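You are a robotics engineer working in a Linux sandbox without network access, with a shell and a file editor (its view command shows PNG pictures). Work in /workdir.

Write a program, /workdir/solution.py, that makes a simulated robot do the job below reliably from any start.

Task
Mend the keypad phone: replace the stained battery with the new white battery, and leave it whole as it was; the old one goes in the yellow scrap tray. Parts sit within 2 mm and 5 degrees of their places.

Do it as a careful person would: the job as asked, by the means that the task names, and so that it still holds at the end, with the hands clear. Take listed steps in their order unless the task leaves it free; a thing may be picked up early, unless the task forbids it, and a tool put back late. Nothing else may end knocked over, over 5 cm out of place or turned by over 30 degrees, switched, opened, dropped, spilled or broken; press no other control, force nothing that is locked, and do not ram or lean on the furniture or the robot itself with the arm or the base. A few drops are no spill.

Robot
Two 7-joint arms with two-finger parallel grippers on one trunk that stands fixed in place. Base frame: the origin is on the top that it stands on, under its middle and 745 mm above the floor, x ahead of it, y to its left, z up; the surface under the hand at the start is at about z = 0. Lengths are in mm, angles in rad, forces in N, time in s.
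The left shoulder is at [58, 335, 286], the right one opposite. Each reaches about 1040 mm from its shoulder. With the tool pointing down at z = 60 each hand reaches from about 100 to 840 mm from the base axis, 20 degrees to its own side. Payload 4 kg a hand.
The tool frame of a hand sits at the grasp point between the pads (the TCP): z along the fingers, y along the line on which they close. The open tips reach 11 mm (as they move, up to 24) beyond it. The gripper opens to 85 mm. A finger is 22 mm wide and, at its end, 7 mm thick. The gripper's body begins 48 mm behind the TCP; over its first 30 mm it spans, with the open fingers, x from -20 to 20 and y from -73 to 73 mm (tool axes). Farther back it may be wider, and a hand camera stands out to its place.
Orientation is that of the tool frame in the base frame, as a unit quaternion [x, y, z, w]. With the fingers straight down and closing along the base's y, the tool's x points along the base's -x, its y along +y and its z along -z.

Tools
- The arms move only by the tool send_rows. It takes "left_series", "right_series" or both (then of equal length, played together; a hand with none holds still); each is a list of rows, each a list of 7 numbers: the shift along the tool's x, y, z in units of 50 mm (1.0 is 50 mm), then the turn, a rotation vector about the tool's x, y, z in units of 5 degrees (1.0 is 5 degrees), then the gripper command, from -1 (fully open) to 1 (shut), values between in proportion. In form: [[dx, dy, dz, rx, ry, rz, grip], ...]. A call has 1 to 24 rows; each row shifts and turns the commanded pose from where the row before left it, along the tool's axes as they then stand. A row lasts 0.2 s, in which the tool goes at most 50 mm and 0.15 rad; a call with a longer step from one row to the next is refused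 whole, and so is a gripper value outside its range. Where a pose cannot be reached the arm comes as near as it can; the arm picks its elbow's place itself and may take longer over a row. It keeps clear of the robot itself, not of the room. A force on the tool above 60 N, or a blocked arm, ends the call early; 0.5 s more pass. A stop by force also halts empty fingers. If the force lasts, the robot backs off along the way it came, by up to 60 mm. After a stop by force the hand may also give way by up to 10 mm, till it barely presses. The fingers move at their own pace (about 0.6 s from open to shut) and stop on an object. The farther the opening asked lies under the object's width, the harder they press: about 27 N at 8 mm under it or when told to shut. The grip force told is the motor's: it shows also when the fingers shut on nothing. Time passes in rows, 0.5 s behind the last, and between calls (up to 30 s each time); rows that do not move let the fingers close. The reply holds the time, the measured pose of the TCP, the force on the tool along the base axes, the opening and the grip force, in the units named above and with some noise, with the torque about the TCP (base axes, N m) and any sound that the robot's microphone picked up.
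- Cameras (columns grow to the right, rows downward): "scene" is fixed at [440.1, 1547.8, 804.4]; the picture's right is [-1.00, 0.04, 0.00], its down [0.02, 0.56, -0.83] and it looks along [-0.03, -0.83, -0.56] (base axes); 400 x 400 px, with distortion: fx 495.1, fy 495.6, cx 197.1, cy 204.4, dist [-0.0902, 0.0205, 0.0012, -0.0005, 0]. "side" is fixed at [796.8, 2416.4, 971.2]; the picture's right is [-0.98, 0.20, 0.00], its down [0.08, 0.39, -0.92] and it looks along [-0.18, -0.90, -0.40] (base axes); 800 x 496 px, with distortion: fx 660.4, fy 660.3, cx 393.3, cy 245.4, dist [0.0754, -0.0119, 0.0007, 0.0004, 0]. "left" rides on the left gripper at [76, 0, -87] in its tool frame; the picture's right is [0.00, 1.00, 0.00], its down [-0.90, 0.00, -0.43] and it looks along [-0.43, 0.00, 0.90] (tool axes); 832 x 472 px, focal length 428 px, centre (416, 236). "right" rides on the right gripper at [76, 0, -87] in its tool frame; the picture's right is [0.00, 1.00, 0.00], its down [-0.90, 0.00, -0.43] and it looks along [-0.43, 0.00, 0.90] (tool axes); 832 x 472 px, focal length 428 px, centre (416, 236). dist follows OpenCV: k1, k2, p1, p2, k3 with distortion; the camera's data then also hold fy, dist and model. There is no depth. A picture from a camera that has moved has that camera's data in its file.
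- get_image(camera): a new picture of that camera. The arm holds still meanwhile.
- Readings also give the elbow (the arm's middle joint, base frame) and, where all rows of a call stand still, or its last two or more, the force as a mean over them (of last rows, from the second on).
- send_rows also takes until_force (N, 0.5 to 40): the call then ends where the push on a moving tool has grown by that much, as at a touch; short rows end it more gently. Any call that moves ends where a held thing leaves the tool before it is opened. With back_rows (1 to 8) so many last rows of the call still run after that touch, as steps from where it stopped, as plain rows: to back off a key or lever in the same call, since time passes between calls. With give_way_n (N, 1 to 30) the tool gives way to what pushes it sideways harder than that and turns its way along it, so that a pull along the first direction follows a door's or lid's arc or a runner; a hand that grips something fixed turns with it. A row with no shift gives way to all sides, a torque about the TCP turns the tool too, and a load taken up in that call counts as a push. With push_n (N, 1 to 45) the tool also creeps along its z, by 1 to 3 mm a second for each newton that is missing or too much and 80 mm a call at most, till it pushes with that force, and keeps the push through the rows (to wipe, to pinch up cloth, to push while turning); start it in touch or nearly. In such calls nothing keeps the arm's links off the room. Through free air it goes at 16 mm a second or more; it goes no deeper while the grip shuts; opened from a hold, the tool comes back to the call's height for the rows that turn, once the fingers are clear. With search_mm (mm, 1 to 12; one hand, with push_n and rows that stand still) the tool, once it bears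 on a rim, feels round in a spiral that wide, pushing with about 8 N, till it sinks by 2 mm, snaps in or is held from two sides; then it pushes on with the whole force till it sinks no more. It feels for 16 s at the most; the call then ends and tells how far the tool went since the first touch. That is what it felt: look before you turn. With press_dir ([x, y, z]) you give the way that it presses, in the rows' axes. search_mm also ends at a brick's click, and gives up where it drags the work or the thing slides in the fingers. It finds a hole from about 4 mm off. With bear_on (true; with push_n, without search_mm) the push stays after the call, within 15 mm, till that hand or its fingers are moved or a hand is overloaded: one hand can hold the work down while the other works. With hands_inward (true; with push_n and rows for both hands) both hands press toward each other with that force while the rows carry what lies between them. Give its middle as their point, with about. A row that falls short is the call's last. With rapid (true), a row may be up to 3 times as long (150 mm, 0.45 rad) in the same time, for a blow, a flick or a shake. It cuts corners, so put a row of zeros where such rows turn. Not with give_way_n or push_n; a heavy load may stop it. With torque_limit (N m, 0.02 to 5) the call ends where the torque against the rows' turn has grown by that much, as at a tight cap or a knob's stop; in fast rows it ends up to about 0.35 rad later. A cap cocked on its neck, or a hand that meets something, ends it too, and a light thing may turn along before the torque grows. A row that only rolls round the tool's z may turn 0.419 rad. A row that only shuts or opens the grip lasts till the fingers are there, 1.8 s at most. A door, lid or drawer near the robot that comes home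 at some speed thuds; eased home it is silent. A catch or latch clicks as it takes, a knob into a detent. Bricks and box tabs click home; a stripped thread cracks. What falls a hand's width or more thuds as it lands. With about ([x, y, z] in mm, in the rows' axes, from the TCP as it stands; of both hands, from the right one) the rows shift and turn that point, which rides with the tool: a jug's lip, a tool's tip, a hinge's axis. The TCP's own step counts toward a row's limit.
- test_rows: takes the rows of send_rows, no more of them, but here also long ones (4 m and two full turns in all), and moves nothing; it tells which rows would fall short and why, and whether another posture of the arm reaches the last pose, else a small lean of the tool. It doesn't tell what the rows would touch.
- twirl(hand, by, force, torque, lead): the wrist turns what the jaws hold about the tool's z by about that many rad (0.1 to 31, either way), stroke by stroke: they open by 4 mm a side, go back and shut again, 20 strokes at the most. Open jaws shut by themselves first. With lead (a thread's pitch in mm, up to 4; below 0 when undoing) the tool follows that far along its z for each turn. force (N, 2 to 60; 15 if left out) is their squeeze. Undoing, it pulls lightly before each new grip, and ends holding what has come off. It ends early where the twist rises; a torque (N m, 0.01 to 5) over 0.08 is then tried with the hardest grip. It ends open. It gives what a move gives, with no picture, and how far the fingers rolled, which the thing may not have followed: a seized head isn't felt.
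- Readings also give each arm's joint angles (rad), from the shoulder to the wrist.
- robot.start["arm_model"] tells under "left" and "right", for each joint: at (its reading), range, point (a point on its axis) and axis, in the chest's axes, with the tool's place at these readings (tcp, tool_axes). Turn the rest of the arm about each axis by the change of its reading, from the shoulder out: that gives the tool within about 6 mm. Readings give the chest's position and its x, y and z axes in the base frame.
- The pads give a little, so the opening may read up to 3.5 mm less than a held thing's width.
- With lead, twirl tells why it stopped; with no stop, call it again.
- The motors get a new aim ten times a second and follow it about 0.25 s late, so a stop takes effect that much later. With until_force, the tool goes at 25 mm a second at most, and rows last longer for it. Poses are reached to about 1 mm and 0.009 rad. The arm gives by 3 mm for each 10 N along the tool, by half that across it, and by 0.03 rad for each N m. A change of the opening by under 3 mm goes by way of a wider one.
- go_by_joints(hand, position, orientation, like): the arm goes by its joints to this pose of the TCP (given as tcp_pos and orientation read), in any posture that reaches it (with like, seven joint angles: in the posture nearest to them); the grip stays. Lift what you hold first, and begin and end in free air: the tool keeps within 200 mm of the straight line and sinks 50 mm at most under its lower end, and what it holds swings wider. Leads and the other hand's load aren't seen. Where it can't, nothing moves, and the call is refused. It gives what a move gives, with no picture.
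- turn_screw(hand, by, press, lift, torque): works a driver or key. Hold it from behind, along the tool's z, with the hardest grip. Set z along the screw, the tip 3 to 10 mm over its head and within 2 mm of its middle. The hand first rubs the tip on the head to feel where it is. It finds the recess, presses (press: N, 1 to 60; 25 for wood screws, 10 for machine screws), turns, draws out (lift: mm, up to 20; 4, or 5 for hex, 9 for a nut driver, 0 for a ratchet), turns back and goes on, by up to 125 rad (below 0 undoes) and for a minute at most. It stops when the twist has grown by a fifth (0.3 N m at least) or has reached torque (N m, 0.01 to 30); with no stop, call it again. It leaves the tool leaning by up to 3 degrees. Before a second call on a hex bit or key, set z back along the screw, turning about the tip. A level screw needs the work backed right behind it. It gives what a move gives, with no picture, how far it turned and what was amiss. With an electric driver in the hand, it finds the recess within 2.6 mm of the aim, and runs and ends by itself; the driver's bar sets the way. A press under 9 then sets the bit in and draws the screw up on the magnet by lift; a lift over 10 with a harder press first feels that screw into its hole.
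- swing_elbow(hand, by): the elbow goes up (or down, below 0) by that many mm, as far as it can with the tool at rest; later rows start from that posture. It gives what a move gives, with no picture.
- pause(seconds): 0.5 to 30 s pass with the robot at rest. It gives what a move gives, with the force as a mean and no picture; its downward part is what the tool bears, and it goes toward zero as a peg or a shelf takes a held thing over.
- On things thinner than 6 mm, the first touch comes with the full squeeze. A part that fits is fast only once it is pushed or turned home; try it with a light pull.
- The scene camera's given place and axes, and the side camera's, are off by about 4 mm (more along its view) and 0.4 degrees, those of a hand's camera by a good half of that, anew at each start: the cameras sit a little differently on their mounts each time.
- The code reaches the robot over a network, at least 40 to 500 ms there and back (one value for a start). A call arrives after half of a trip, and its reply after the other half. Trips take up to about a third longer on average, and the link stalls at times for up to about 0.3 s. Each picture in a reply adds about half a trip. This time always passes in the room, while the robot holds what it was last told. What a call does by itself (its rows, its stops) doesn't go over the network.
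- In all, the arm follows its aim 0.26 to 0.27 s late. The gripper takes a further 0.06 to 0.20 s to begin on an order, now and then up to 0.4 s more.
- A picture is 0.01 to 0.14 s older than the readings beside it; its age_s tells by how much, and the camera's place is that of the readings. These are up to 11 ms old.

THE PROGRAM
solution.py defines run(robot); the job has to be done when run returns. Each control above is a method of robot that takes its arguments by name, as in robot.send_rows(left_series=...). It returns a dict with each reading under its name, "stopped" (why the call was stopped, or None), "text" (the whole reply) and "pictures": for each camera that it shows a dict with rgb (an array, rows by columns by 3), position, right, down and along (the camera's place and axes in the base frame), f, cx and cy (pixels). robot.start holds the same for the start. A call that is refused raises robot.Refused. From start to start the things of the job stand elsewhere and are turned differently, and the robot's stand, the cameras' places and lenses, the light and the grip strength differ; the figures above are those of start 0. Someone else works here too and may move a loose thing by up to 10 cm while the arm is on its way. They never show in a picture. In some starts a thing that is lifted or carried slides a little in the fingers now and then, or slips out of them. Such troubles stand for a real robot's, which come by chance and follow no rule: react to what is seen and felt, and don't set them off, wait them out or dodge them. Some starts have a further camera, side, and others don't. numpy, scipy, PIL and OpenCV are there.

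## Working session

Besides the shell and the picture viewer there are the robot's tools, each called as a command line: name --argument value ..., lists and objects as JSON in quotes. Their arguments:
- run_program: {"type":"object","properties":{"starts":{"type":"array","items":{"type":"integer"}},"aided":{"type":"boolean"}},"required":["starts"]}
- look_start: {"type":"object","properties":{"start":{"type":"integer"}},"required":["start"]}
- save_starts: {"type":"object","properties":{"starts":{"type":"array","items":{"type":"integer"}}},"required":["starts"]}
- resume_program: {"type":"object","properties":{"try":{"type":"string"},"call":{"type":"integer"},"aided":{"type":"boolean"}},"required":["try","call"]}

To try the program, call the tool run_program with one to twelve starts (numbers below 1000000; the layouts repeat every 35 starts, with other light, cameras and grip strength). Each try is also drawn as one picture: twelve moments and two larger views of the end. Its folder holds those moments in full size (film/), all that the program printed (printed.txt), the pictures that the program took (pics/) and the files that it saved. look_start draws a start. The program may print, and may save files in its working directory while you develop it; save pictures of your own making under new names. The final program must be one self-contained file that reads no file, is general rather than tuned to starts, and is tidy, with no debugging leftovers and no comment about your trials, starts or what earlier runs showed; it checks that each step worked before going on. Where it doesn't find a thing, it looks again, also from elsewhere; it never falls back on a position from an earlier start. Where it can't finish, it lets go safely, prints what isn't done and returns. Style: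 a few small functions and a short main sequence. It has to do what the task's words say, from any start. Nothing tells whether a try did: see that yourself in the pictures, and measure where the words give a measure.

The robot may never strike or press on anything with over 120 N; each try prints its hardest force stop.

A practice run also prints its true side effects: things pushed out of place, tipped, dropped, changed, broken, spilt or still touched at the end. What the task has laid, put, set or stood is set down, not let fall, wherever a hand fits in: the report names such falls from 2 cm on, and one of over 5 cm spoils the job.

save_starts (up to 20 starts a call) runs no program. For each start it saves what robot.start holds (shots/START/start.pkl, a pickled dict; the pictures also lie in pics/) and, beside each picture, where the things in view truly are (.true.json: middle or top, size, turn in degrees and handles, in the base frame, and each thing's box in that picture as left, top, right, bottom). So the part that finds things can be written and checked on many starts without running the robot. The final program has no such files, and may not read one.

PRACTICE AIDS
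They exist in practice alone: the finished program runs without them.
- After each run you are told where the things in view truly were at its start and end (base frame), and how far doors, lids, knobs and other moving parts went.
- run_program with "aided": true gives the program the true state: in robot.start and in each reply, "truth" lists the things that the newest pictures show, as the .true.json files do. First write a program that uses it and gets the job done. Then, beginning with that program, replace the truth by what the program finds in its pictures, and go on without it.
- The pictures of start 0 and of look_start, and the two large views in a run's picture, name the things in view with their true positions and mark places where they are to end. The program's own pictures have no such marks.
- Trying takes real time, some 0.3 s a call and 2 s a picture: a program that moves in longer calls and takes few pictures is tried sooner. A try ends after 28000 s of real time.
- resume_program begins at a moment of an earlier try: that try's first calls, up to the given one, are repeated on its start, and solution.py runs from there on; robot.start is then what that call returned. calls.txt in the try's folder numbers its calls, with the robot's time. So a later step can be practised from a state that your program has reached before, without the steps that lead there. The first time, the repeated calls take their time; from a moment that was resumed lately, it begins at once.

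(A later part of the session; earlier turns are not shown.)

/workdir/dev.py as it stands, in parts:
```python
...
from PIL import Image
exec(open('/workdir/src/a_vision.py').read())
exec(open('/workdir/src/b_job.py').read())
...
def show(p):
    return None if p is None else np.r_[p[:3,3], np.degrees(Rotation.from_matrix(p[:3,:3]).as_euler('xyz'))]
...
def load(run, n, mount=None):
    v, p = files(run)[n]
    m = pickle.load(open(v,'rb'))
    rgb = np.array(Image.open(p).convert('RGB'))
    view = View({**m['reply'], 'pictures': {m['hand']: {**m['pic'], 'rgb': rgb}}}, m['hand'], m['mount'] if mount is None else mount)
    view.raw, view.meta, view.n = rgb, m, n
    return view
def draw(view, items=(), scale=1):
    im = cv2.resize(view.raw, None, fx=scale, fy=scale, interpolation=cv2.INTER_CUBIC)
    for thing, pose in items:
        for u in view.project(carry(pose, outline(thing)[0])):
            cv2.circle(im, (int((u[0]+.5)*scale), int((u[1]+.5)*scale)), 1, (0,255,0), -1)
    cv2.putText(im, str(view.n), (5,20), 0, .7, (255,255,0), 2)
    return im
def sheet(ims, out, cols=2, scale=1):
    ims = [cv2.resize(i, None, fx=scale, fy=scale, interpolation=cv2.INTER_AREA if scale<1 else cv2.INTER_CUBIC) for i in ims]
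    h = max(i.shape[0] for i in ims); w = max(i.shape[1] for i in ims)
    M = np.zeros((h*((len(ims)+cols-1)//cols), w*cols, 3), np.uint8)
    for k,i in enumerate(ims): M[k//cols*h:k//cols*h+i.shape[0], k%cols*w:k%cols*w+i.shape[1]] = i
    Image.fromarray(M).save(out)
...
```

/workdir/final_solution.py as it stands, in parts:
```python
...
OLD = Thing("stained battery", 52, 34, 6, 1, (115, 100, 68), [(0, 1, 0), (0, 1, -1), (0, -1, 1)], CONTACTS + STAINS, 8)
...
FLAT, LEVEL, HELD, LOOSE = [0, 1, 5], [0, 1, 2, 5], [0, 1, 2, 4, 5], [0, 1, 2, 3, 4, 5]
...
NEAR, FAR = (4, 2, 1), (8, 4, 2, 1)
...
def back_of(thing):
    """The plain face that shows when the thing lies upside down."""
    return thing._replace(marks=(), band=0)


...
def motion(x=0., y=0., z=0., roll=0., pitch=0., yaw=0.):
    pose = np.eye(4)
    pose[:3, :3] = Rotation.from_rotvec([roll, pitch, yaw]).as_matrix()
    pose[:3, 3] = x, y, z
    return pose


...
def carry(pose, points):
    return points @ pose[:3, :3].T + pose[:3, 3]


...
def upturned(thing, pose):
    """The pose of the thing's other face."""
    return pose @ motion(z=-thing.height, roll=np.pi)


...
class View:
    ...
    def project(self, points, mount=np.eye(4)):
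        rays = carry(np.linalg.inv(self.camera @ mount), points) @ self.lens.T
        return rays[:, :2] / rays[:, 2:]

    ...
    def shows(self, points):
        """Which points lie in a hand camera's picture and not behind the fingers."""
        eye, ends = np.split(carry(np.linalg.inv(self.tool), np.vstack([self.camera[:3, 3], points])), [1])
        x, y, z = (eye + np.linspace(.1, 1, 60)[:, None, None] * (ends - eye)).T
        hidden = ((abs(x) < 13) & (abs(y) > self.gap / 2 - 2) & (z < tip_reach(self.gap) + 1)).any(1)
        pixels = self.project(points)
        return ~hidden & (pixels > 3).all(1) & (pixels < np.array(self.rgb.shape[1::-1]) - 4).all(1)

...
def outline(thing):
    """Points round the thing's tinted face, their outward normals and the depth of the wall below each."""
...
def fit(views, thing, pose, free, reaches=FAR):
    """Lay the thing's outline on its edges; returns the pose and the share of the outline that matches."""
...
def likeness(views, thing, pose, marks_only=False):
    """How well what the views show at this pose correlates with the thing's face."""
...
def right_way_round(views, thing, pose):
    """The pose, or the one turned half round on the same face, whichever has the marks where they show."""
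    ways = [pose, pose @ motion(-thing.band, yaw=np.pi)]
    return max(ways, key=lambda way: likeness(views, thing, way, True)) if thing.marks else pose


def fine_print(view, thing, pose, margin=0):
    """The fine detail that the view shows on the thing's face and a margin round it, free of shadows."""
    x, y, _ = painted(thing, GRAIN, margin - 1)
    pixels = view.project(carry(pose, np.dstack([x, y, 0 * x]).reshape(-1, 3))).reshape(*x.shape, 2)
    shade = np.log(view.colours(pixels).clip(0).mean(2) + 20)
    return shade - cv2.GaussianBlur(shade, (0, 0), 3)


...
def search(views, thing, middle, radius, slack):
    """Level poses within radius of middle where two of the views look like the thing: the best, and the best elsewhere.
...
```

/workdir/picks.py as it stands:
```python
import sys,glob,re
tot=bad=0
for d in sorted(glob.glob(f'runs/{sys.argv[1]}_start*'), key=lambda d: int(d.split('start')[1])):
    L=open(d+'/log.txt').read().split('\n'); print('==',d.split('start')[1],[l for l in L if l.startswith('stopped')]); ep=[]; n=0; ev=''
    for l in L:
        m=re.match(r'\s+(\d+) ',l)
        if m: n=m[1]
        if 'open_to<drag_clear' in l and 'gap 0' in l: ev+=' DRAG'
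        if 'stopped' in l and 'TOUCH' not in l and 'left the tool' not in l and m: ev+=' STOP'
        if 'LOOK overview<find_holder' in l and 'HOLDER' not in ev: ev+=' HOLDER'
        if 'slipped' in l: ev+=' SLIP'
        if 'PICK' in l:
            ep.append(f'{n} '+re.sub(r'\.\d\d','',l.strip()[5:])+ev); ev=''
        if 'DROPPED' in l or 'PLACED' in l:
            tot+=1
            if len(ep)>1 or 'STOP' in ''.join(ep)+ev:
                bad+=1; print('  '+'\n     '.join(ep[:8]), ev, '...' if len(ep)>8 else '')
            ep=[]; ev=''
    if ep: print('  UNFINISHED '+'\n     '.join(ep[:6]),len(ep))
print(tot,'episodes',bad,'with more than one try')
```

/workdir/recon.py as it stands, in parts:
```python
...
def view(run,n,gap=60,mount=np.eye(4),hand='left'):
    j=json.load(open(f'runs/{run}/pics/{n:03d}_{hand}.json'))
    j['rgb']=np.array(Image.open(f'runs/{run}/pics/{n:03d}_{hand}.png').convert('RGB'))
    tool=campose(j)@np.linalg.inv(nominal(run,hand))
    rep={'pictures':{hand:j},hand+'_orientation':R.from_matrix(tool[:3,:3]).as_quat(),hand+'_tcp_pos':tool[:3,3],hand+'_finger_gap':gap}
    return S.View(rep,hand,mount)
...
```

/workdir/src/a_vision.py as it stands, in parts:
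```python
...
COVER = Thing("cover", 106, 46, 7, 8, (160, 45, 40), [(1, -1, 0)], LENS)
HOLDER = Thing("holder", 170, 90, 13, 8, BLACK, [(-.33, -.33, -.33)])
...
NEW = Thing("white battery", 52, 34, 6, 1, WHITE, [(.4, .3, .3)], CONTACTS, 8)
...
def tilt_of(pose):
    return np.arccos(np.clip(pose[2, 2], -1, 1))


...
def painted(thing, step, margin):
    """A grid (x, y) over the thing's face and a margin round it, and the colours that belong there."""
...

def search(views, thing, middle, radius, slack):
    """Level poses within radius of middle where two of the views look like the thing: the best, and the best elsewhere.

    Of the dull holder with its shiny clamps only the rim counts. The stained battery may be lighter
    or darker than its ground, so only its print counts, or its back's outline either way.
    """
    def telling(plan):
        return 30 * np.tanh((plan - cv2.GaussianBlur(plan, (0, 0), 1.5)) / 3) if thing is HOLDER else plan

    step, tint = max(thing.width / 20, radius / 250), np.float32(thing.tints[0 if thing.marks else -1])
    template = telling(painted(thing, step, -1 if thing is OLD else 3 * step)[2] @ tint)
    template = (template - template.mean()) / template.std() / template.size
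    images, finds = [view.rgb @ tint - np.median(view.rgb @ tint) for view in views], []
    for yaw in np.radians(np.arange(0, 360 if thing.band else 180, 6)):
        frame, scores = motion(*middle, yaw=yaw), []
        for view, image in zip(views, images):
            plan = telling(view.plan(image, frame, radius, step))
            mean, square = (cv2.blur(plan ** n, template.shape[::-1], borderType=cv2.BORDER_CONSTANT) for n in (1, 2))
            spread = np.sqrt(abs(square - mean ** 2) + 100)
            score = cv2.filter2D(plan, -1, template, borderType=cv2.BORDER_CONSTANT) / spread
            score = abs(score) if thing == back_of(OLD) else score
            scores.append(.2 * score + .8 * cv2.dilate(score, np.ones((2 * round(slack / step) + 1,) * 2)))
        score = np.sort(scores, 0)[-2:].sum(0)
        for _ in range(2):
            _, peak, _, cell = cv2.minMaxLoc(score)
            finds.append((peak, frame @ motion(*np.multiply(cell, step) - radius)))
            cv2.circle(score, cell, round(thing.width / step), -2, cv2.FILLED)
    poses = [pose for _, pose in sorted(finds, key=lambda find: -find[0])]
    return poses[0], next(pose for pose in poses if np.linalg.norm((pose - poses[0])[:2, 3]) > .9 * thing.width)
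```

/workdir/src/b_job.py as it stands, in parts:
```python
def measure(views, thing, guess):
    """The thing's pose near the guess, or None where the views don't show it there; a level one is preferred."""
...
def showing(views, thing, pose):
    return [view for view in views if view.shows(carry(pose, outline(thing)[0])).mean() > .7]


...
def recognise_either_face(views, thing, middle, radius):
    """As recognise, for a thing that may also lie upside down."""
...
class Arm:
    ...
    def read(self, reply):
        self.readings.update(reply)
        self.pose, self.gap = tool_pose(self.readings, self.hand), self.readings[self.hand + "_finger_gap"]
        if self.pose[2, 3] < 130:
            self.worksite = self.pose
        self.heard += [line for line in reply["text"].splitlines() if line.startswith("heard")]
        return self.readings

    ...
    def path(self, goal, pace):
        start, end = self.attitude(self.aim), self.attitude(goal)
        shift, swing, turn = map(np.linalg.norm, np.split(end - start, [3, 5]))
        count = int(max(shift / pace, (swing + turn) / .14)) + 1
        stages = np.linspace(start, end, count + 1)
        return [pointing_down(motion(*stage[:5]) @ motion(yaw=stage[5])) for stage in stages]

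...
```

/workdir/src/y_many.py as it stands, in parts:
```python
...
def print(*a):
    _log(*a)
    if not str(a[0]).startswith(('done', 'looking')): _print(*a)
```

```bash
cd /workdir; python3 picks.py 039 | cut -c1-150
```

```text
== 1 []
  129 cover [-7 68 1 21 -0 -179] shift 0.0 False DRAG
     148 cover [-54 148 -5 -0 0 -164] shift 0.0 True
     169 cover [-40 118 -6 0 0 -43] shift 0.0 True
     192 cover [-46 124 -6 0 0 136] shift 0.0 True  
  228 cover [-20 72 -6 0 0 -0] shift 0.0 False DRAG
     247 cover [-9 85 -7 0 0 -0] shift 0.0 True  
  390 white battery [60 66 -4 0 -7 2] shift 0.0 False DRAG
     406 white battery [45 90 -8 0 0 0] shift 0.0 True  
  470 white battery [25 76 -8 0 0 20] shift 0.0 False DRAG
     488 white battery [38 82 -8 0 0 20] shift 0.0 True  
  544 cover [-1 87 -5 -0 0 179] shift 0.0 True
     561 cover [-40 118 -6 0 0 -43] shift 0.0 True
     584 cover [-46 126 -6 0 0 136] shift 0.0 True  
== 2 ['stopped: could not find the stained battery; not done: put the stained battery in the tray, fit the white battery, snap the cover on']
  81 cover [-9 49 6 -39 0 -0] shift 0.0 False SLIP
     100 cover [-10 50 5 -35 0 -0] shift 0.0 False SLIP
     116 cover [-10 54 3 -27 0 -0] shift 0.0 True  
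== 3 []
  255 white battery [45 68 -7 0 0 -6] shift 0.0 False DRAG
     276 white battery [19 78 -7 0 0 -6] shift 0.0 True  
  332 white battery [21 75 -7 -0 0 -5] shift 0.0 False DRAG
     351 white battery [9 84 -7 -0 0 -5] shift 0.0 True
     370 white battery [-60 134 -0 0 0 -93] shift 0.0 True
     393 white battery [-60 141 0 0 0 -93] shift 0.0 True  
  456 cover [-35 76 -5 0 0 -1] shift 0.0 False DRAG
     472 cover [-27 89 -5 0 0 -1] shift 0.0 True  
  508 cover [-37 74 -5 0 0 -2] shift 0.0 False DRAG
     524 cover [-28 89 -5 0 0 -2] shift 0.0 True  
== 12 []
  115 cover [-16 80 -6 0 0 5] shift 0.0 False DRAG
     132 cover [-6 92 -6 0 0 5] shift 0.0 True  
  289 white battery [84 -64 -6 0 0 -3] shift 0.0 False DRAG
     305 white battery [134 -67 -5 -9 3 8] shift 0.0 True  
  339 white battery [56 -66 -3 -16 4 3] shift 6.0 False DRAG
     357 white battery [0 -85 -4 -4 -5 4] shift 0.0 True  
== 91 []
  301 white battery [27 70 -8 0 0 7] shift 0.0 False DRAG
     319 white battery [25 84 -7 0 0 7] shift 0.0 True  
== 97 []
  76 cover [-23 74 -6 0 0 4] shift 0.0 False DRAG
     92 cover [-12 88 -6 0 0 5] shift 0.0 True  
  208 stained battery [-110 -21 -9 -0 0 89] shift 0.0 False DRAG
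     241 stained battery [-102 -27 -9 -0 0 93] shift 0.0 False DRAG
     272 stained battery [-101 -55 -9 -0 0 91] shift 0.0 False DRAG
     308 stained battery [-95 -62 -9 -0 0 107] shift 0.0 False DRAG
     337 stained battery [-91 -67 -7 -0 -1 110] shift 0.0 True  
  378 stained battery [-102 4 0 -1 -19 1] shift 0.0 True
     405 stained battery [-101 4 -0 -1 -19 1] shift 0.0 True  
87 episodes 17 with more than one try
```

```bash
cd /workdir && python3 -c "
from dev import *
import re
L=open('runs/039_start2/log.txt').read()
ns=[int(x) for x in re.findall(r'(\d+) LOOK find<find_again',L)]
print(ns[-11:])
sheet([draw(load('039_start2',n))[30:400,150:700] for n in ns[-11:-7]],'v1.png',2,1.2)
"; grep -E "FIT stained" runs/039_start2/log.txt | tail -1
```

```text
[207, 209, 211, 214, 216, 218, 220, 222, 224, 226, 228]
     FIT stained battery [224, 228] free6 match 0.41 [374.86 363.59 34.39 65.77 10.38 44.60] TRUE [388.0, 442.0, 17.0] 45.0 146
```

View /workdir/v1.png

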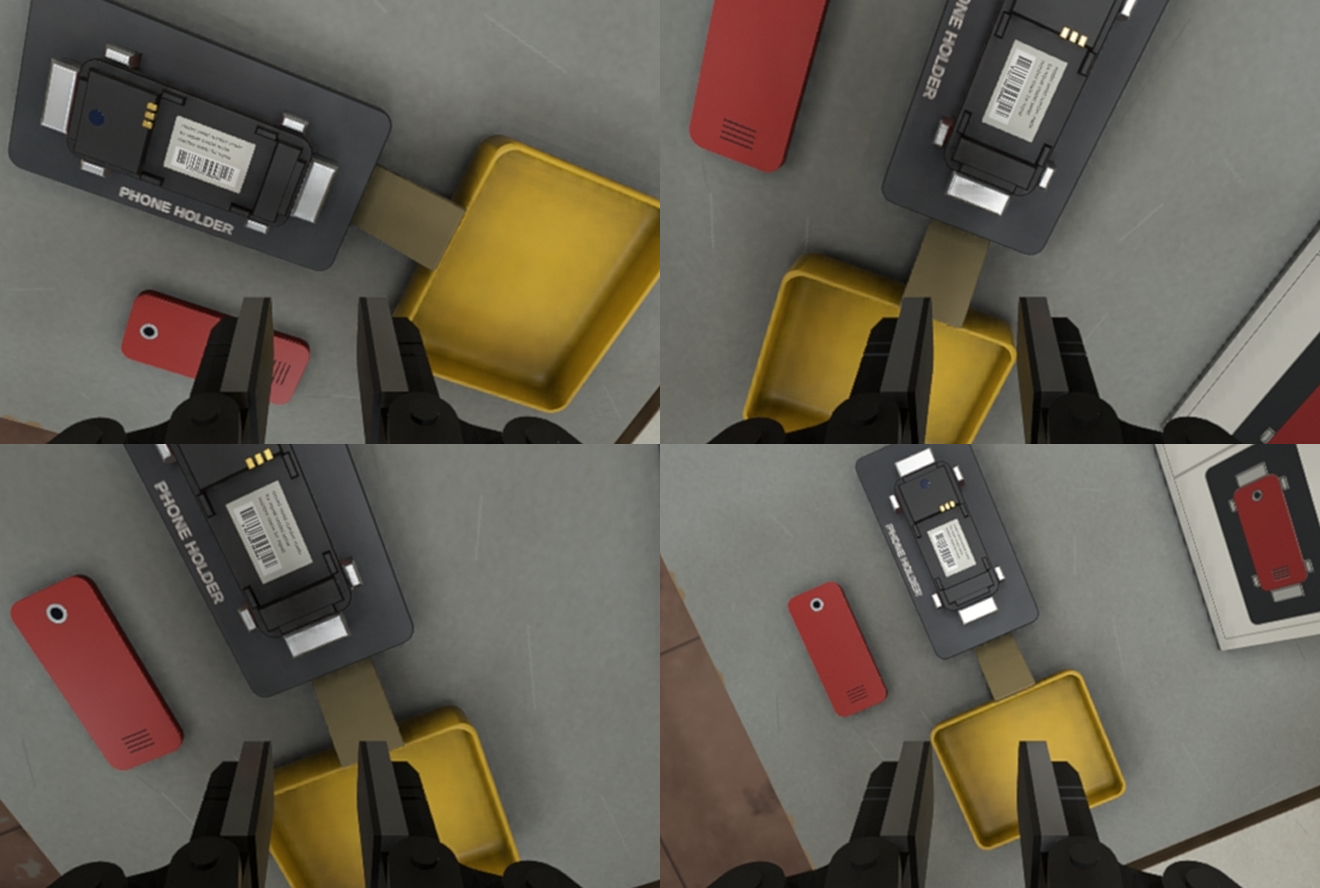

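```bash
cd /workdir && cat > t_steep.py <<'E'
from dev import *
import time
run='039_start2'
vs=[load(run,n) for n in (207,209,211)]
B=back_of(OLD)
true=motion(388,442,17,yaw=np.radians(45))@motion(pitch=np.radians(34))@motion(z=3)
p,m=fit(vs,B,true,LOOSE); print(show(p),m,[round(v.shows(carry(p,outline(B)[0])).mean(),2) for v in vs],[round(fit([v],B,p,FLAT,(1,))[1],2) for v in vs])
print([np.percentile(abs(fine_print(v,B,p,-4)),99.5) for v in vs])
for rise in (0,18,-14):
    for g in search(vs,B,np.array([390,440,20.+rise]),180,4): print(rise,show(g))
sheet([draw(v,[(B,p)],2)[200:800,600:1300] for v in vs],'v1.png',3,.7)
E
python3 t_steep.py
```

```text
[386.4  441.31  19.92   0.23  35.37  45.07] 0.782608695652174 [np.float64(1.0), np.float64(0.78), np.float64(0.74)] [np.float64(0.98), np.float64(0.94), np.float64(1.0)]
[np.float32(0.030949874), np.float32(0.193793), np.float32(0.16443302)]
0 [325.79 432.61  20.     0.     0.    30.  ]
0 [371.33 384.27  20.     0.     0.    60.  ]
18 [363.56 370.28  38.     0.     0.    48.  ]
18 [387.57 394.41  38.     0.     0.    48.  ]
-14 [319.91 429.21   6.     0.     0.    30.  ]
-14 [367.08 376.91   6.     0.     0.    60.  ]
```

View /workdir/v1.png

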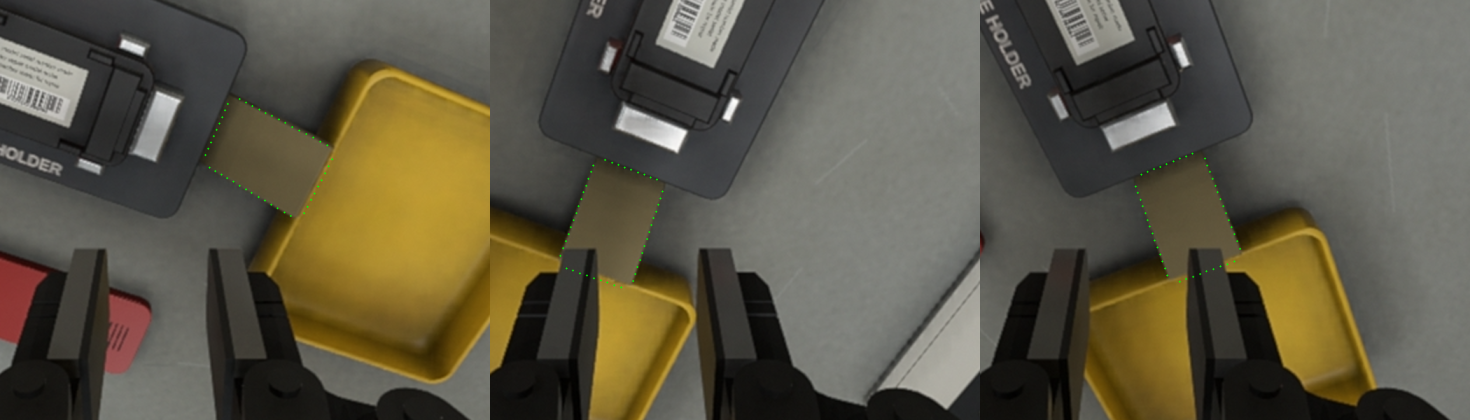

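```bash
cd /workdir && grep -c . /dev/null; for f in runs/*/log.txt; do awk -v f=$f '/FOUND stained/{split($0,a,"["); split(a[2],b," "); if (b[4]>90||b[4]<-90) print f, $0}' $f; done | cut -c1-170
cat > t_steep2.py <<'E'
from dev import *
B=back_of(OLD)
def hue(rgb):
    l=np.log(np.clip(rgb,0,None)+5); return l-l.mean(-1,keepdims=True)
for run,ns in (('039_start2',(207,209,211,214)),):
    out=[]
    for n in ns:
        v=load(run,n)
        d=np.linalg.norm(hue(v.rgb)-hue(np.float32(OLD.colour)),axis=-1)
        out.append(np.uint8(np.dstack([255*np.exp(-(d/.2)**2)]*3)))
    p=motion(386.4,441.3,19.9); u=load(run,207).project(p[None,:3,3])[0].astype(int); c=load(run,207).rgb[u[1],u[0]]; print(c,hue(c),hue(np.float32(OLD.colour)))
sheet(out,'v1.png',2,.7)
E
python3 t_steep2.py
```

```text
0
runs/021_start1/log.txt      FOUND stained battery [563.74 -345.00 11.34 167.27 17.20 144.73] TRUE [563.0, -346.0, 11.0] -35.0 162
runs/021_start1/log.txt      FOUND stained battery [563.22 -343.85 14.79 161.98 11.92 143.75] TRUE [563.0, -346.0, 11.0] -35.0 162
runs/021_start1/log.txt      FOUND stained battery [563.56 -346.34 6.66 -177.31 18.93 144.96] TRUE [563.0, -346.0, 11.0] -35.0 162
runs/023_start26/log.txt      FOUND stained battery [381.26 462.24 8.48 168.75 -15.73 78.24] TRUE [380.0, 462.0, 12.0] 78.0 162
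runs/023_start26/log.txt      FOUND stained battery [357.36 488.32 0.42 169.73 -3.03 80.46] TRUE [357.0, 489.0, 3.0] 81.0 180
runs/023_start26/log.txt      FOUND stained battery [345.39 498.13 -1.54 180.00 0.00 80.99] TRUE [345.0, 499.0, 3.0] 81.0 180
runs/023_start26/log.txt      FOUND stained battery [316.64 502.87 -2.18 180.00 0.00 80.87] TRUE [317.0, 504.0, 3.0] 81.0 180
runs/024_start2/log.txt      FOUND stained battery [395.62 446.71 7.92 -179.04 -21.46 41.12] TRUE [395.0, 446.0, 12.0] 41.0 161
runs/024_start2/log.txt      FOUND stained battery [392.39 445.47 17.47 -154.70 -7.63 41.32] TRUE [395.0, 446.0, 12.0] 41.0 161
runs/024_start29/log.txt      FOUND stained battery [331.37 401.24 2.70 180.00 0.00 52.71] TRUE [331.0, 401.0, 7.0] 53.0 180
runs/028_start6/log.txt      FOUND stained battery [559.06 -348.28 13.16 161.36 10.37 132.66] TRUE [559.0, -350.0, 11.0] -45.0 161
runs/028_start6/log.txt      FOUND stained battery [558.65 -348.49 11.90 162.73 13.91 133.80] TRUE [559.0, -350.0, 11.0] -45.0 161
runs/028_start6/log.txt      FOUND stained battery [557.54 -348.67 6.31 -179.54 18.08 134.91] TRUE [559.0, -350.0, 11.0] -45.0 161
runs/039_start1/log.txt      FOUND stained battery [560.47 -348.93 7.47 -174.73 17.44 155.23] TRUE [560.0, -348.0, 11.0] -25.0 163
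runs/039_start97/log.txt      FOUND stained battery [400.12 425.72 -2.10 180.00 -0.00 134.24] TRUE [400.0, 426.0, 3.0] -46.0 180
runs/039_start97/log.txt      FOUND stained battery [409.82 427.30 -2.48 180.00 0.00 138.57] TRUE [410.0, 428.0, 3.0] -41.0 180
runs/039_start97/log.txt      FOUND stained battery [430.35 408.39 -2.51 180.00 -0.00 136.86] TRUE [431.0, 409.0, 3.0] -43.0 180
runs/039_start97/log.txt      FOUND stained battery [439.57 407.97 -2.11 180.00 0.00 152.11] TRUE [440.0, 408.0, 3.0] -28.0 180
runs/039_start97/log.txt      FOUND stained battery [446.10 406.69 0.20 179.76 -1.01 155.01] TRUE [445.0, 407.0, 3.0] -25.0 180
[90.11 79.08 57.95] [ 0.18  0.06 -0.23] [ 0.21  0.08 -0.29]
```

View /workdir/v1.png

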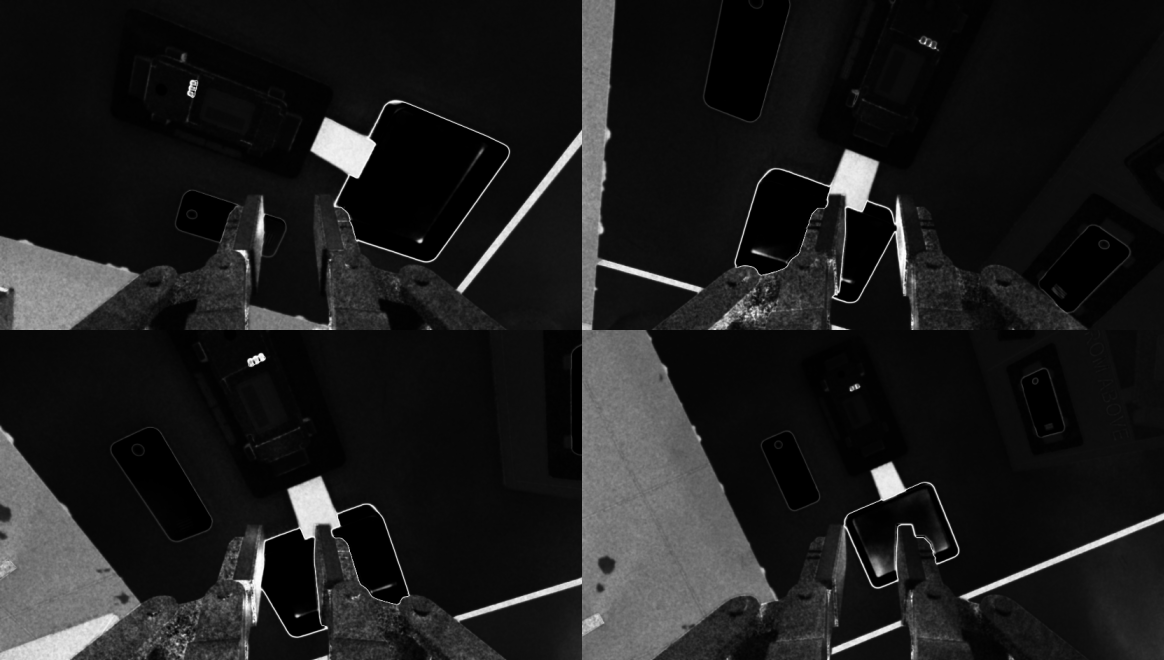

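```bash
cd /workdir && cp -r src /tmp/src_before_hue && python3 - <<'E'
p='src/a_vision.py'; s=open(p).read()
a=s.index('def search('); b=s.index('    for yaw in np.radians(np.arange(0, 360 if thing.band')
s=s[:a]+'''def salience(rgb, thing):
    """How much each colour stands out as the thing's: by its tint, or the stained battery's dull back by its hue."""
    if thing == back_of(OLD):
        return 100 * np.exp(-75 * np.var(np.log((rgb.clip(0) + 5) / np.float32(thing.colour)), -1))
    return rgb @ np.float32(thing.tints[0])


def search(views, thing, middle, radius, slack):
    """Level poses within radius of middle where two of the views look like the thing: the best, and the best elsewhere.

    Of the dull holder with its shiny clamps only the rim counts. The stained battery may be lighter
    or darker than its ground, so only its print counts.
    """
    def telling(plan):
        return 30 * np.tanh((plan - cv2.GaussianBlur(plan, (0, 0), 1.5)) / 3) if thing is HOLDER else plan

    step = max(thing.width / 20, radius / 250)
    template = telling(salience(painted(thing, step, -1 if thing is OLD else 3 * step)[2], thing))
    template = (template - template.mean()) / template.std() / template.size
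    images, finds = [salience(view.rgb, thing) for view in views], []
    images = [image - np.median(image) for image in images]
'''+s[b:]
assert s.count("            score = abs(score) if thing == back_of(OLD) else score\n")==1
s=s.replace("            score = abs(score) if thing == back_of(OLD) else score\n","")
open(p,'w').write(s)
E
cat > t_again2.py <<'E'
from dev import *
import re, sys, time
from multiprocessing import Pool
TH={'stained battery':OLD,'white battery':NEW,'cover':COVER}
def episodes(d,which):
    L=open(d+'/log.txt').read().split('\n'); ns=[]; name=None; last=None
    for l in L:
        m=re.match(r'\s+(\d+) LOOK find<find_again',l)
        if m: ns.append(int(m[1]))
        m=re.match(r'\s+(FIT|FOUND) (.*?) \[.*TRUE \[(.*?)\] (\S+) (\S+)',l)
        if m and ns: last=m
        if ns and last and ('FOUND' in l or l.startswith('stopped')):
            if last[2] in which: yield d.split('/')[-1],ns,last[2],np.array(last[3].split(','),float),last[5],'FOUND' in l
            ns=[]
def one(e):
    run,ns,name,c,tilt,was=e; vs=[]; t=time.time()
    for k,n in enumerate(ns):
        vs=vs[-2:]+[load(run,n)]
        if len(vs)>1:
            p=recognise_either_face(vs,TH[name],np.r_[c[:2]+[7,-9],20.],180)
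            if p is not None: 
                mid=(p@motion(z=-TH[name].height/2))[:3,3]
                return run,ns[0],len(ns),was,tilt,k+1,round(float(np.linalg.norm(mid-c)),1),round(float(np.degrees(tilt_of(p)))),round(time.time()-t)
    return run,ns[0],len(ns),was,tilt,None
if __name__=='__main__':
    E=[e for r in sys.argv[2].split(',') for d in sorted(glob.glob(f'/workdir/runs/{r}_*')) if os.path.exists(d+'/log.txt') for e in episodes(d,sys.argv[1].split(','))]
    print(len(E))
    with Pool(2) as P:
        for r in P.imap(one,E):
            if r[5] is None or r[5]!=r[2] or r[6]>3 or float(r[4])>90: print(r,flush=True)
E
OMP_NUM_THREADS=1 timeout 570 python3 t_again2.py "stained battery" 021,023,024,028,039
```

```text
100
('021_start1', 94, 2, True, '162', 2, 3.7, 158, 2)
('021_start1', 99, 6, True, '162', 6, 6.9, 158, 67)
('021_start1', 120, 2, True, '162', 2, 0.8, 160, 2)
('021_start1', 132, 11, False, '162', 2, 3.4, 163, 2)
('021_start24', 81, 2, True, '18', 2, 3.3, 15, 5)
('021_start24', 86, 2, True, '18', 2, 3.7, 18, 5)
('021_start26', 80, 3, True, '34', 2, 2.0, 33, 6)
('021_start26', 87, 3, True, '34', 2, 1.5, 33, 5)
('023_start26', 3, 2, True, '162', 2, 1.0, 161, 2)
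('023_start26', 27, 2, True, '180', 2, 2.1, 180, 2)
('023_start26', 54, 2, True, '180', 2, 1.8, 180, 2)
('023_start26', 83, 2, True, '180', 2, 2.5, 180, 2)
('024_start10', 81, 3, True, '19', 2, 0.7, 20, 15)
('024_start10', 88, 3, True, '19', 2, 1.1, 20, 14)
('024_start11', 91, 7, True, '46', 5, 3.8, 39, 89)
('024_start11', 140, 11, False, '76', None)
('024_start12', 88, 2, True, '18', None)
('024_start2', 85, 4, True, '161', 4, 1.5, 157, 36)
('024_start2', 96, 7, True, '161', 7, 8.6, 154, 90)
('024_start29', 109, 3, True, '180', 3, 1.4, 180, 16)
('028_start6', 119, 4, True, '161', 3, 5.3, 157, 16)
('028_start6', 130, 3, True, '161', None)
('028_start6', 144, 2, True, '161', None)
('039_start1', 315, 2, True, '163', 2, 0.8, 162, 2)
```

```bash
cd /workdir && cat > t_cache.py <<'E'
from t_again2 import *
def cache(e):
    run,ns,name,c,tilt,was=e; out={}
    vs=[load(run,n) for n in ns[:3]]
    for k in range(2,len(vs)+1):
        for face,thing in (('back',back_of(TH[name])),('front',TH[name])):
            for rise in (0,18,-14):
                out[k,face,rise]=search(vs[:k],thing,np.r_[c[:2]+[7,-9],20.+rise],180,4)
    return e,out
if __name__=='__main__':
    E=[e for r in '021,023,024,025,027,028,033,034,039'.split(',') for d in sorted(glob.glob(f'/workdir/runs/{r}_*')) if os.path.exists(d+'/log.txt') for e in episodes(d,list(TH))]
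    rng=np.random.default_rng(0)
    E=[e for e in E if 8<float(e[4])<172 or float(e[4])>90 and e[2]!='cover' or rng.random()<.15]
    print(len(E),flush=True)
    with Pool(2) as P: R=P.map(cache,E,1)
    pickle.dump(R,open('/tmp/cands.pkl','wb'))
E
OMP_NUM_THREADS=1 nohup python3 t_cache.py > /tmp/cache.log 2>&1 &
sleep 500; cat /tmp/cache.log; ls -la /tmp/cands.pkl
```

```text
256ls: cannot access '/tmp/cands.pkl': No such file or directory
```

```bash
cd /workdir && for i in $(seq 57); do [ -f /tmp/cands.pkl ] && break; sleep 10; done; ls -la /tmp/cands.pkl; cat /tmp/cache.log
```

```text
256
ls: cannot access '/tmp/cands.pkl': No such file or directory
```

```bash
cd /workdir && for i in $(seq 57); do [ -f /tmp/cands.pkl ] && break; sleep 10; done; ls -la /tmp/cands.pkl; ps aux | grep t_cache | head
```

```text
-rw-r--r-- 1 agent agent 636478 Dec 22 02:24 /tmp/cands.pkl
agent    11260  0.0  0.0   4320  2568 ?        S    02:24   0:00 grep t_cache
```

```bash
cd /workdir && cat > t_conf.py <<'E'
from t_again2 import *
import dev
def confirm_new(views, thing, guess):
    views = showing(views, thing, guess)
    if len(views) < 2: return None
    start = right_way_round(views, thing, fit(views, thing, guess, LEVEL)[0])
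    pose, match = fit(views, thing, start, LEVEL, NEAR)
    if match < .9:
        guess = right_way_round(views, thing, guess)
        leanings = [guess @ motion(roll=roll, pitch=pitch) for roll, pitch in ((0, 0), (.45, 0), (-.45, 0), (0, .45), (0, -.45))]
        pose, match = max([(pose, match)] + [fit(views, thing, l, LOOSE) for l in leanings], key=lambda f: f[1])
    pose = measure(views, thing, right_way_round(views, thing, pose)) if match > .5 else None
    if pose is None or thing.marks and (likeness(views, thing, pose) < .7 or likeness(views, thing, pose, True) < .35): return None
    return pose
def either(conf,vs,thing,cands,k):
    def rec(th,face):
        for rise in (0,18,-14):
            for g in cands[k,face,rise]:
                p=conf(vs,th,g)
                if p is not None and -22<p[2,3]-20<35: return p
    back=back_of(thing); pose=rec(back,'back')
    if pose is not None:
        plain=[v for v in showing(vs,back,pose) if np.percentile(abs(fine_print(v,back,pose,-4)),99.5)<.1]
        if len(plain)>1 and fit(plain,back,pose,FLAT,(1,))[1]>.85: return upturned(thing,pose)
    return rec(thing,'front')
def one(item):
    (run,ns,name,c,tilt,was),cands=item; vs=[load(run,n) for n in ns[:3]]; out=[]
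    for conf in (confirm,confirm_new):
        t=time.time(); r=None
        for k in range(2,len(vs)+1):
            p=either(conf,vs[:k],TH[name],cands,k)
            if p is not None:
                mid=(p@motion(z=-TH[name].height/2))[:3,3]
                r=(k,round(float(np.linalg.norm(mid-c)),1),round(float(np.degrees(tilt_of(p))-float(tilt)))); break
        out+=[r,round(time.time()-t)]
    return run,ns[0],name,tilt,*out
if __name__=='__main__':
    R=pickle.load(open('/tmp/cands.pkl','rb')); bad=[0,0]; T=[0,0]
    with Pool(2) as P:
        for r in P.imap(one,R):
            b=[x is None or x[1]>4 or abs(x[2])>7 for x in (r[4],r[6])]
            bad=np.add(bad,b); T=np.add(T,(r[5],r[7]))
            if any(b): print(r,flush=True)
    print(len(R),bad,T,'END')
E
OMP_NUM_THREADS=1 nohup python3 t_conf.py > /tmp/conf.log 2>&1 &
for i in $(seq 57); do grep -q END /tmp/conf.log && break; sleep 10; done; cat /tmp/conf.log
```

```text
('021_start1', 99, 'stained battery', '162', None, 9, None, 10)
('021_start1', 132, 'stained battery', '162', (2, 3.4, 1), 1, None, 9)
('021_start24', 97, 'stained battery', '18', None, 11, None, 10)
('021_start24', 144, 'white battery', '26', None, 13, None, 13)
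('024_start1', 181, 'cover', '28', None, 5, (3, 1.2, 1), 4)
('024_start11', 91, 'stained battery', '46', None, 10, None, 18)
('024_start11', 111, 'stained battery', '46', None, 15, None, 21)
('024_start11', 140, 'stained battery', '76', None, 2, None, 2)
('024_start12', 88, 'stained battery', '18', None, 7, (2, 1.7, -6), 3)
('024_start2', 85, 'stained battery', '161', None, 9, (3, 1.0, -2), 10)
('024_start2', 96, 'stained battery', '161', None, 8, None, 12)
('024_start29', 109, 'stained battery', '180', (3, 1.4, 0), 7, (2, 0.9, -8), 1)
('024_start3', 272, 'cover', '90', None, 6, None, 4)
('025_start12', 80, 'stained battery', '18', None, 9, None, 11)
('025_start12', 91, 'stained battery', '18', None, 4, None, 5)
('025_start16', 83, 'stained battery', '18', None, 6, (2, 0.6, 1), 2)
('025_start16', 128, 'white battery', '15', None, 8, None, 9)
('025_start3', 128, 'white battery', '8', (2, 2.1, 8), 0, (2, 2.1, 8), 1)
('027_start1', 87, 'stained battery', '20', (2, 0.8, -9), 1, (2, 2.1, 0), 2)
('027_start20', 141, 'white battery', '9', (2, 1.3, -1), 0, (2, 0.6, -9), 1)
('027_start23', 84, 'stained battery', '44', None, 2, None, 1)
('027_start23', 89, 'stained battery', '44', None, 2, None, 2)
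('027_start33', 81, 'stained battery', '18', (2, 1.9, -7), 2, None, 3)
('027_start33', 86, 'stained battery', '18', (2, 1.4, -6), 2, None, 3)
('027_start6', 89, 'stained battery', '17', (2, 1.7, -7), 2, (2, 2.0, -8), 1)
('028_start12', 167, 'white battery', '15', None, 3, None, 5)
('028_start6', 119, 'stained battery', '161', (3, 5.3, -4), 2, (2, 5.3, -5), 1)
('028_start6', 130, 'stained battery', '161', None, 2, (3, 2.7, 0), 3)
('028_start6', 144, 'stained battery', '161', None, 2, (2, 3.3, 1), 1)
('039_start1', 93, 'cover', '161', None, 6, None, 8)
('039_start2', 207, 'stained battery', '146', None, 1, None, 3)
('039_start97', 275, 'stained battery', '180', None, 7, None, 8)
('039_start97', 311, 'stained battery', '180', None, 8, None, 8)
256 [27 26] [354 518] END
```

```bash
cd /workdir && python3 - <<'E'
s=open('t_conf.py').read()
a=s.index('def confirm_new'); b=s.index('def either')
s=s[:a]+'''def confirm_new(views, thing, guess):
    views = showing(views, thing, guess)
    leanings = [guess @ motion(pitch=pitch) for pitch in (0, .45, -.45)]
    for start in [fit(views, thing, guess, LEVEL)[0]] + leanings if len(views) > 1 else ():
        pose = measure(views, thing, right_way_round(views, thing, start))
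        if pose is None:
            continue
        if not thing.marks or likeness(views, thing, pose) > .7 and likeness(views, thing, pose, True) > .35:
            return pose
    return None
'''+s[b:]
open('t_conf.py','w').write(s)
E
OMP_NUM_THREADS=1 nohup python3 t_conf.py > /tmp/conf.log 2>&1 &
for i in $(seq 57); do grep -q END /tmp/conf.log && break; sleep 10; done; cat /tmp/conf.log | tr -d "'" | sed 's/ battery//'
```

```text
(021_start1, 99, stained, 162, None, 4, None, 7)
(021_start24, 97, stained, 18, None, 5, (3, 1.8, 6), 9)
(021_start24, 144, white, 26, None, 6, None, 13)
(024_start1, 181, cover, 28, None, 3, (3, 10.2, 1), 3)
(024_start11, 91, stained, 46, None, 9, None, 16)
(024_start11, 111, stained, 46, None, 10, None, 20)
(024_start11, 140, stained, 76, None, 1, None, 2)
(024_start12, 88, stained, 18, None, 4, (2, 1.7, -4), 2)
(024_start2, 85, stained, 161, None, 5, None, 9)
(024_start2, 96, stained, 161, None, 5, None, 10)
(024_start3, 272, cover, 90, None, 4, None, 6)
(025_start12, 80, stained, 18, None, 9, (2, 1.0, -4), 5)
(025_start12, 91, stained, 18, None, 3, (2, 1.6, -5), 1)
(025_start16, 83, stained, 18, None, 4, (2, 0.6, 1), 1)
(025_start16, 128, white, 15, None, 6, None, 11)
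(025_start3, 128, white, 8, (2, 2.1, 8), 0, (2, 2.1, 8), 0)
(027_start1, 87, stained, 20, (2, 0.8, -9), 1, (2, 0.8, -9), 2)
(027_start23, 84, stained, 44, None, 3, None, 3)
(027_start23, 89, stained, 44, None, 2, None, 3)
(027_start33, 81, stained, 18, (2, 1.9, -7), 3, (2, 2.0, -8), 1)
(028_start12, 167, white, 15, None, 3, None, 7)
(028_start6, 119, stained, 161, (3, 5.3, -4), 2, (3, 5.3, -4), 4)
(028_start6, 130, stained, 161, None, 3, None, 5)
(028_start6, 144, stained, 161, None, 3, None, 4)
(039_start1, 93, cover, 161, None, 8, None, 16)
(039_start2, 207, stained, 146, None, 2, None, 2)
(039_start97, 275, stained, 180, None, 8, None, 14)
(039_start97, 311, stained, 180, None, 9, None, 15)
256 [27 23] [307 386] END
```

```bash
cd /workdir && cat > t_conf2.py <<'E'
from t_conf import *
R=pickle.load(open('/tmp/cands.pkl','rb')); ims=[]
for (run,ns,name,c,tilt,was),cands in R:
    if (run,ns[0]) not in [('021_start1',99),('024_start2',85),('024_start2',96),('028_start6',130),('028_start6',144),('039_start2',207),('039_start97',275),('039_start97',311)]: continue
    vs=[load(run,n) for n in ns[:3]]; k=len(vs); B=back_of(OLD)
    g=cands[k,'back',0][0]; p=confirm_new(vs,B,g)
    print(run,ns[0],tilt,'cand',round(np.linalg.norm(g[:2,3]-c[:2]),1),'shown',len(showing(vs,B,g)),'pose',show(p),end=' ')
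    if p is not None:
        print(np.round([np.percentile(abs(fine_print(v,B,p,-4)),99.5) for v in vs],2),np.round([fit([v],B,p,FLAT,(1,))[1] for v in vs],2),end='')
    print()
    u=vs[-1].project(g[None,:3,3])[0].astype(int); ims.append(draw(vs[-1],[(B,g if p is None else p)],2)[max(0,2*u[1]-160):2*u[1]+160,2*u[0]-180:2*u[0]+180])
sheet(ims,'v1.png',4)
E
python3 t_conf2.py
```

```text
021_start1 99 162 cand 2.1 shown 3 pose [ 561.45 -344.57   18.9   -14.56   12.25  143.43] [0.04 0.03 0.04] [0.85 0.83 0.83]
024_start2 85 161 cand 2.5 shown 3 pose [391.82 444.86  21.2  -23.61 -11.16  42.43] [0.03 0.05 0.05] [0.8  0.83 0.87]
024_start2 96 161 cand 2.5 shown 3 pose [391.72 444.79  21.32 -22.35 -11.84  42.43] [0.03 0.05 0.05] [0.8  0.87 0.83]
028_start6 130 161 cand 2.5 shown 3 pose [ 556.87 -348.67   19.09  -17.76    9.44  132.5 ] [0.07 0.05 0.11] [0.87 0.93 0.93]
028_start6 144 161 cand 1.0 shown 2 pose [ 557.54 -348.34   16.2     0.      0.    134.25] [0.09 0.08] [0.78 0.76]
039_start2 207 146 cand 2.4 shown 3 pose [386.75 442.52  22.9  -13.15  33.81  44.64] [0.04 0.2  0.16] [0.87 0.91 0.97]
039_start97 275 180 cand 4.2 shown 3 pose [439.43 408.41   3.32   7.1    0.58 152.38] [0.02 0.02 0.01] [0.96 0.7  0.8 ]
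039_start97 311 180 cand 4.2 shown 3 pose [444.71 406.77   3.19   8.06  -0.21 155.03] [0.01 0.01 0.01] [0.96 0.7  0.85]
```

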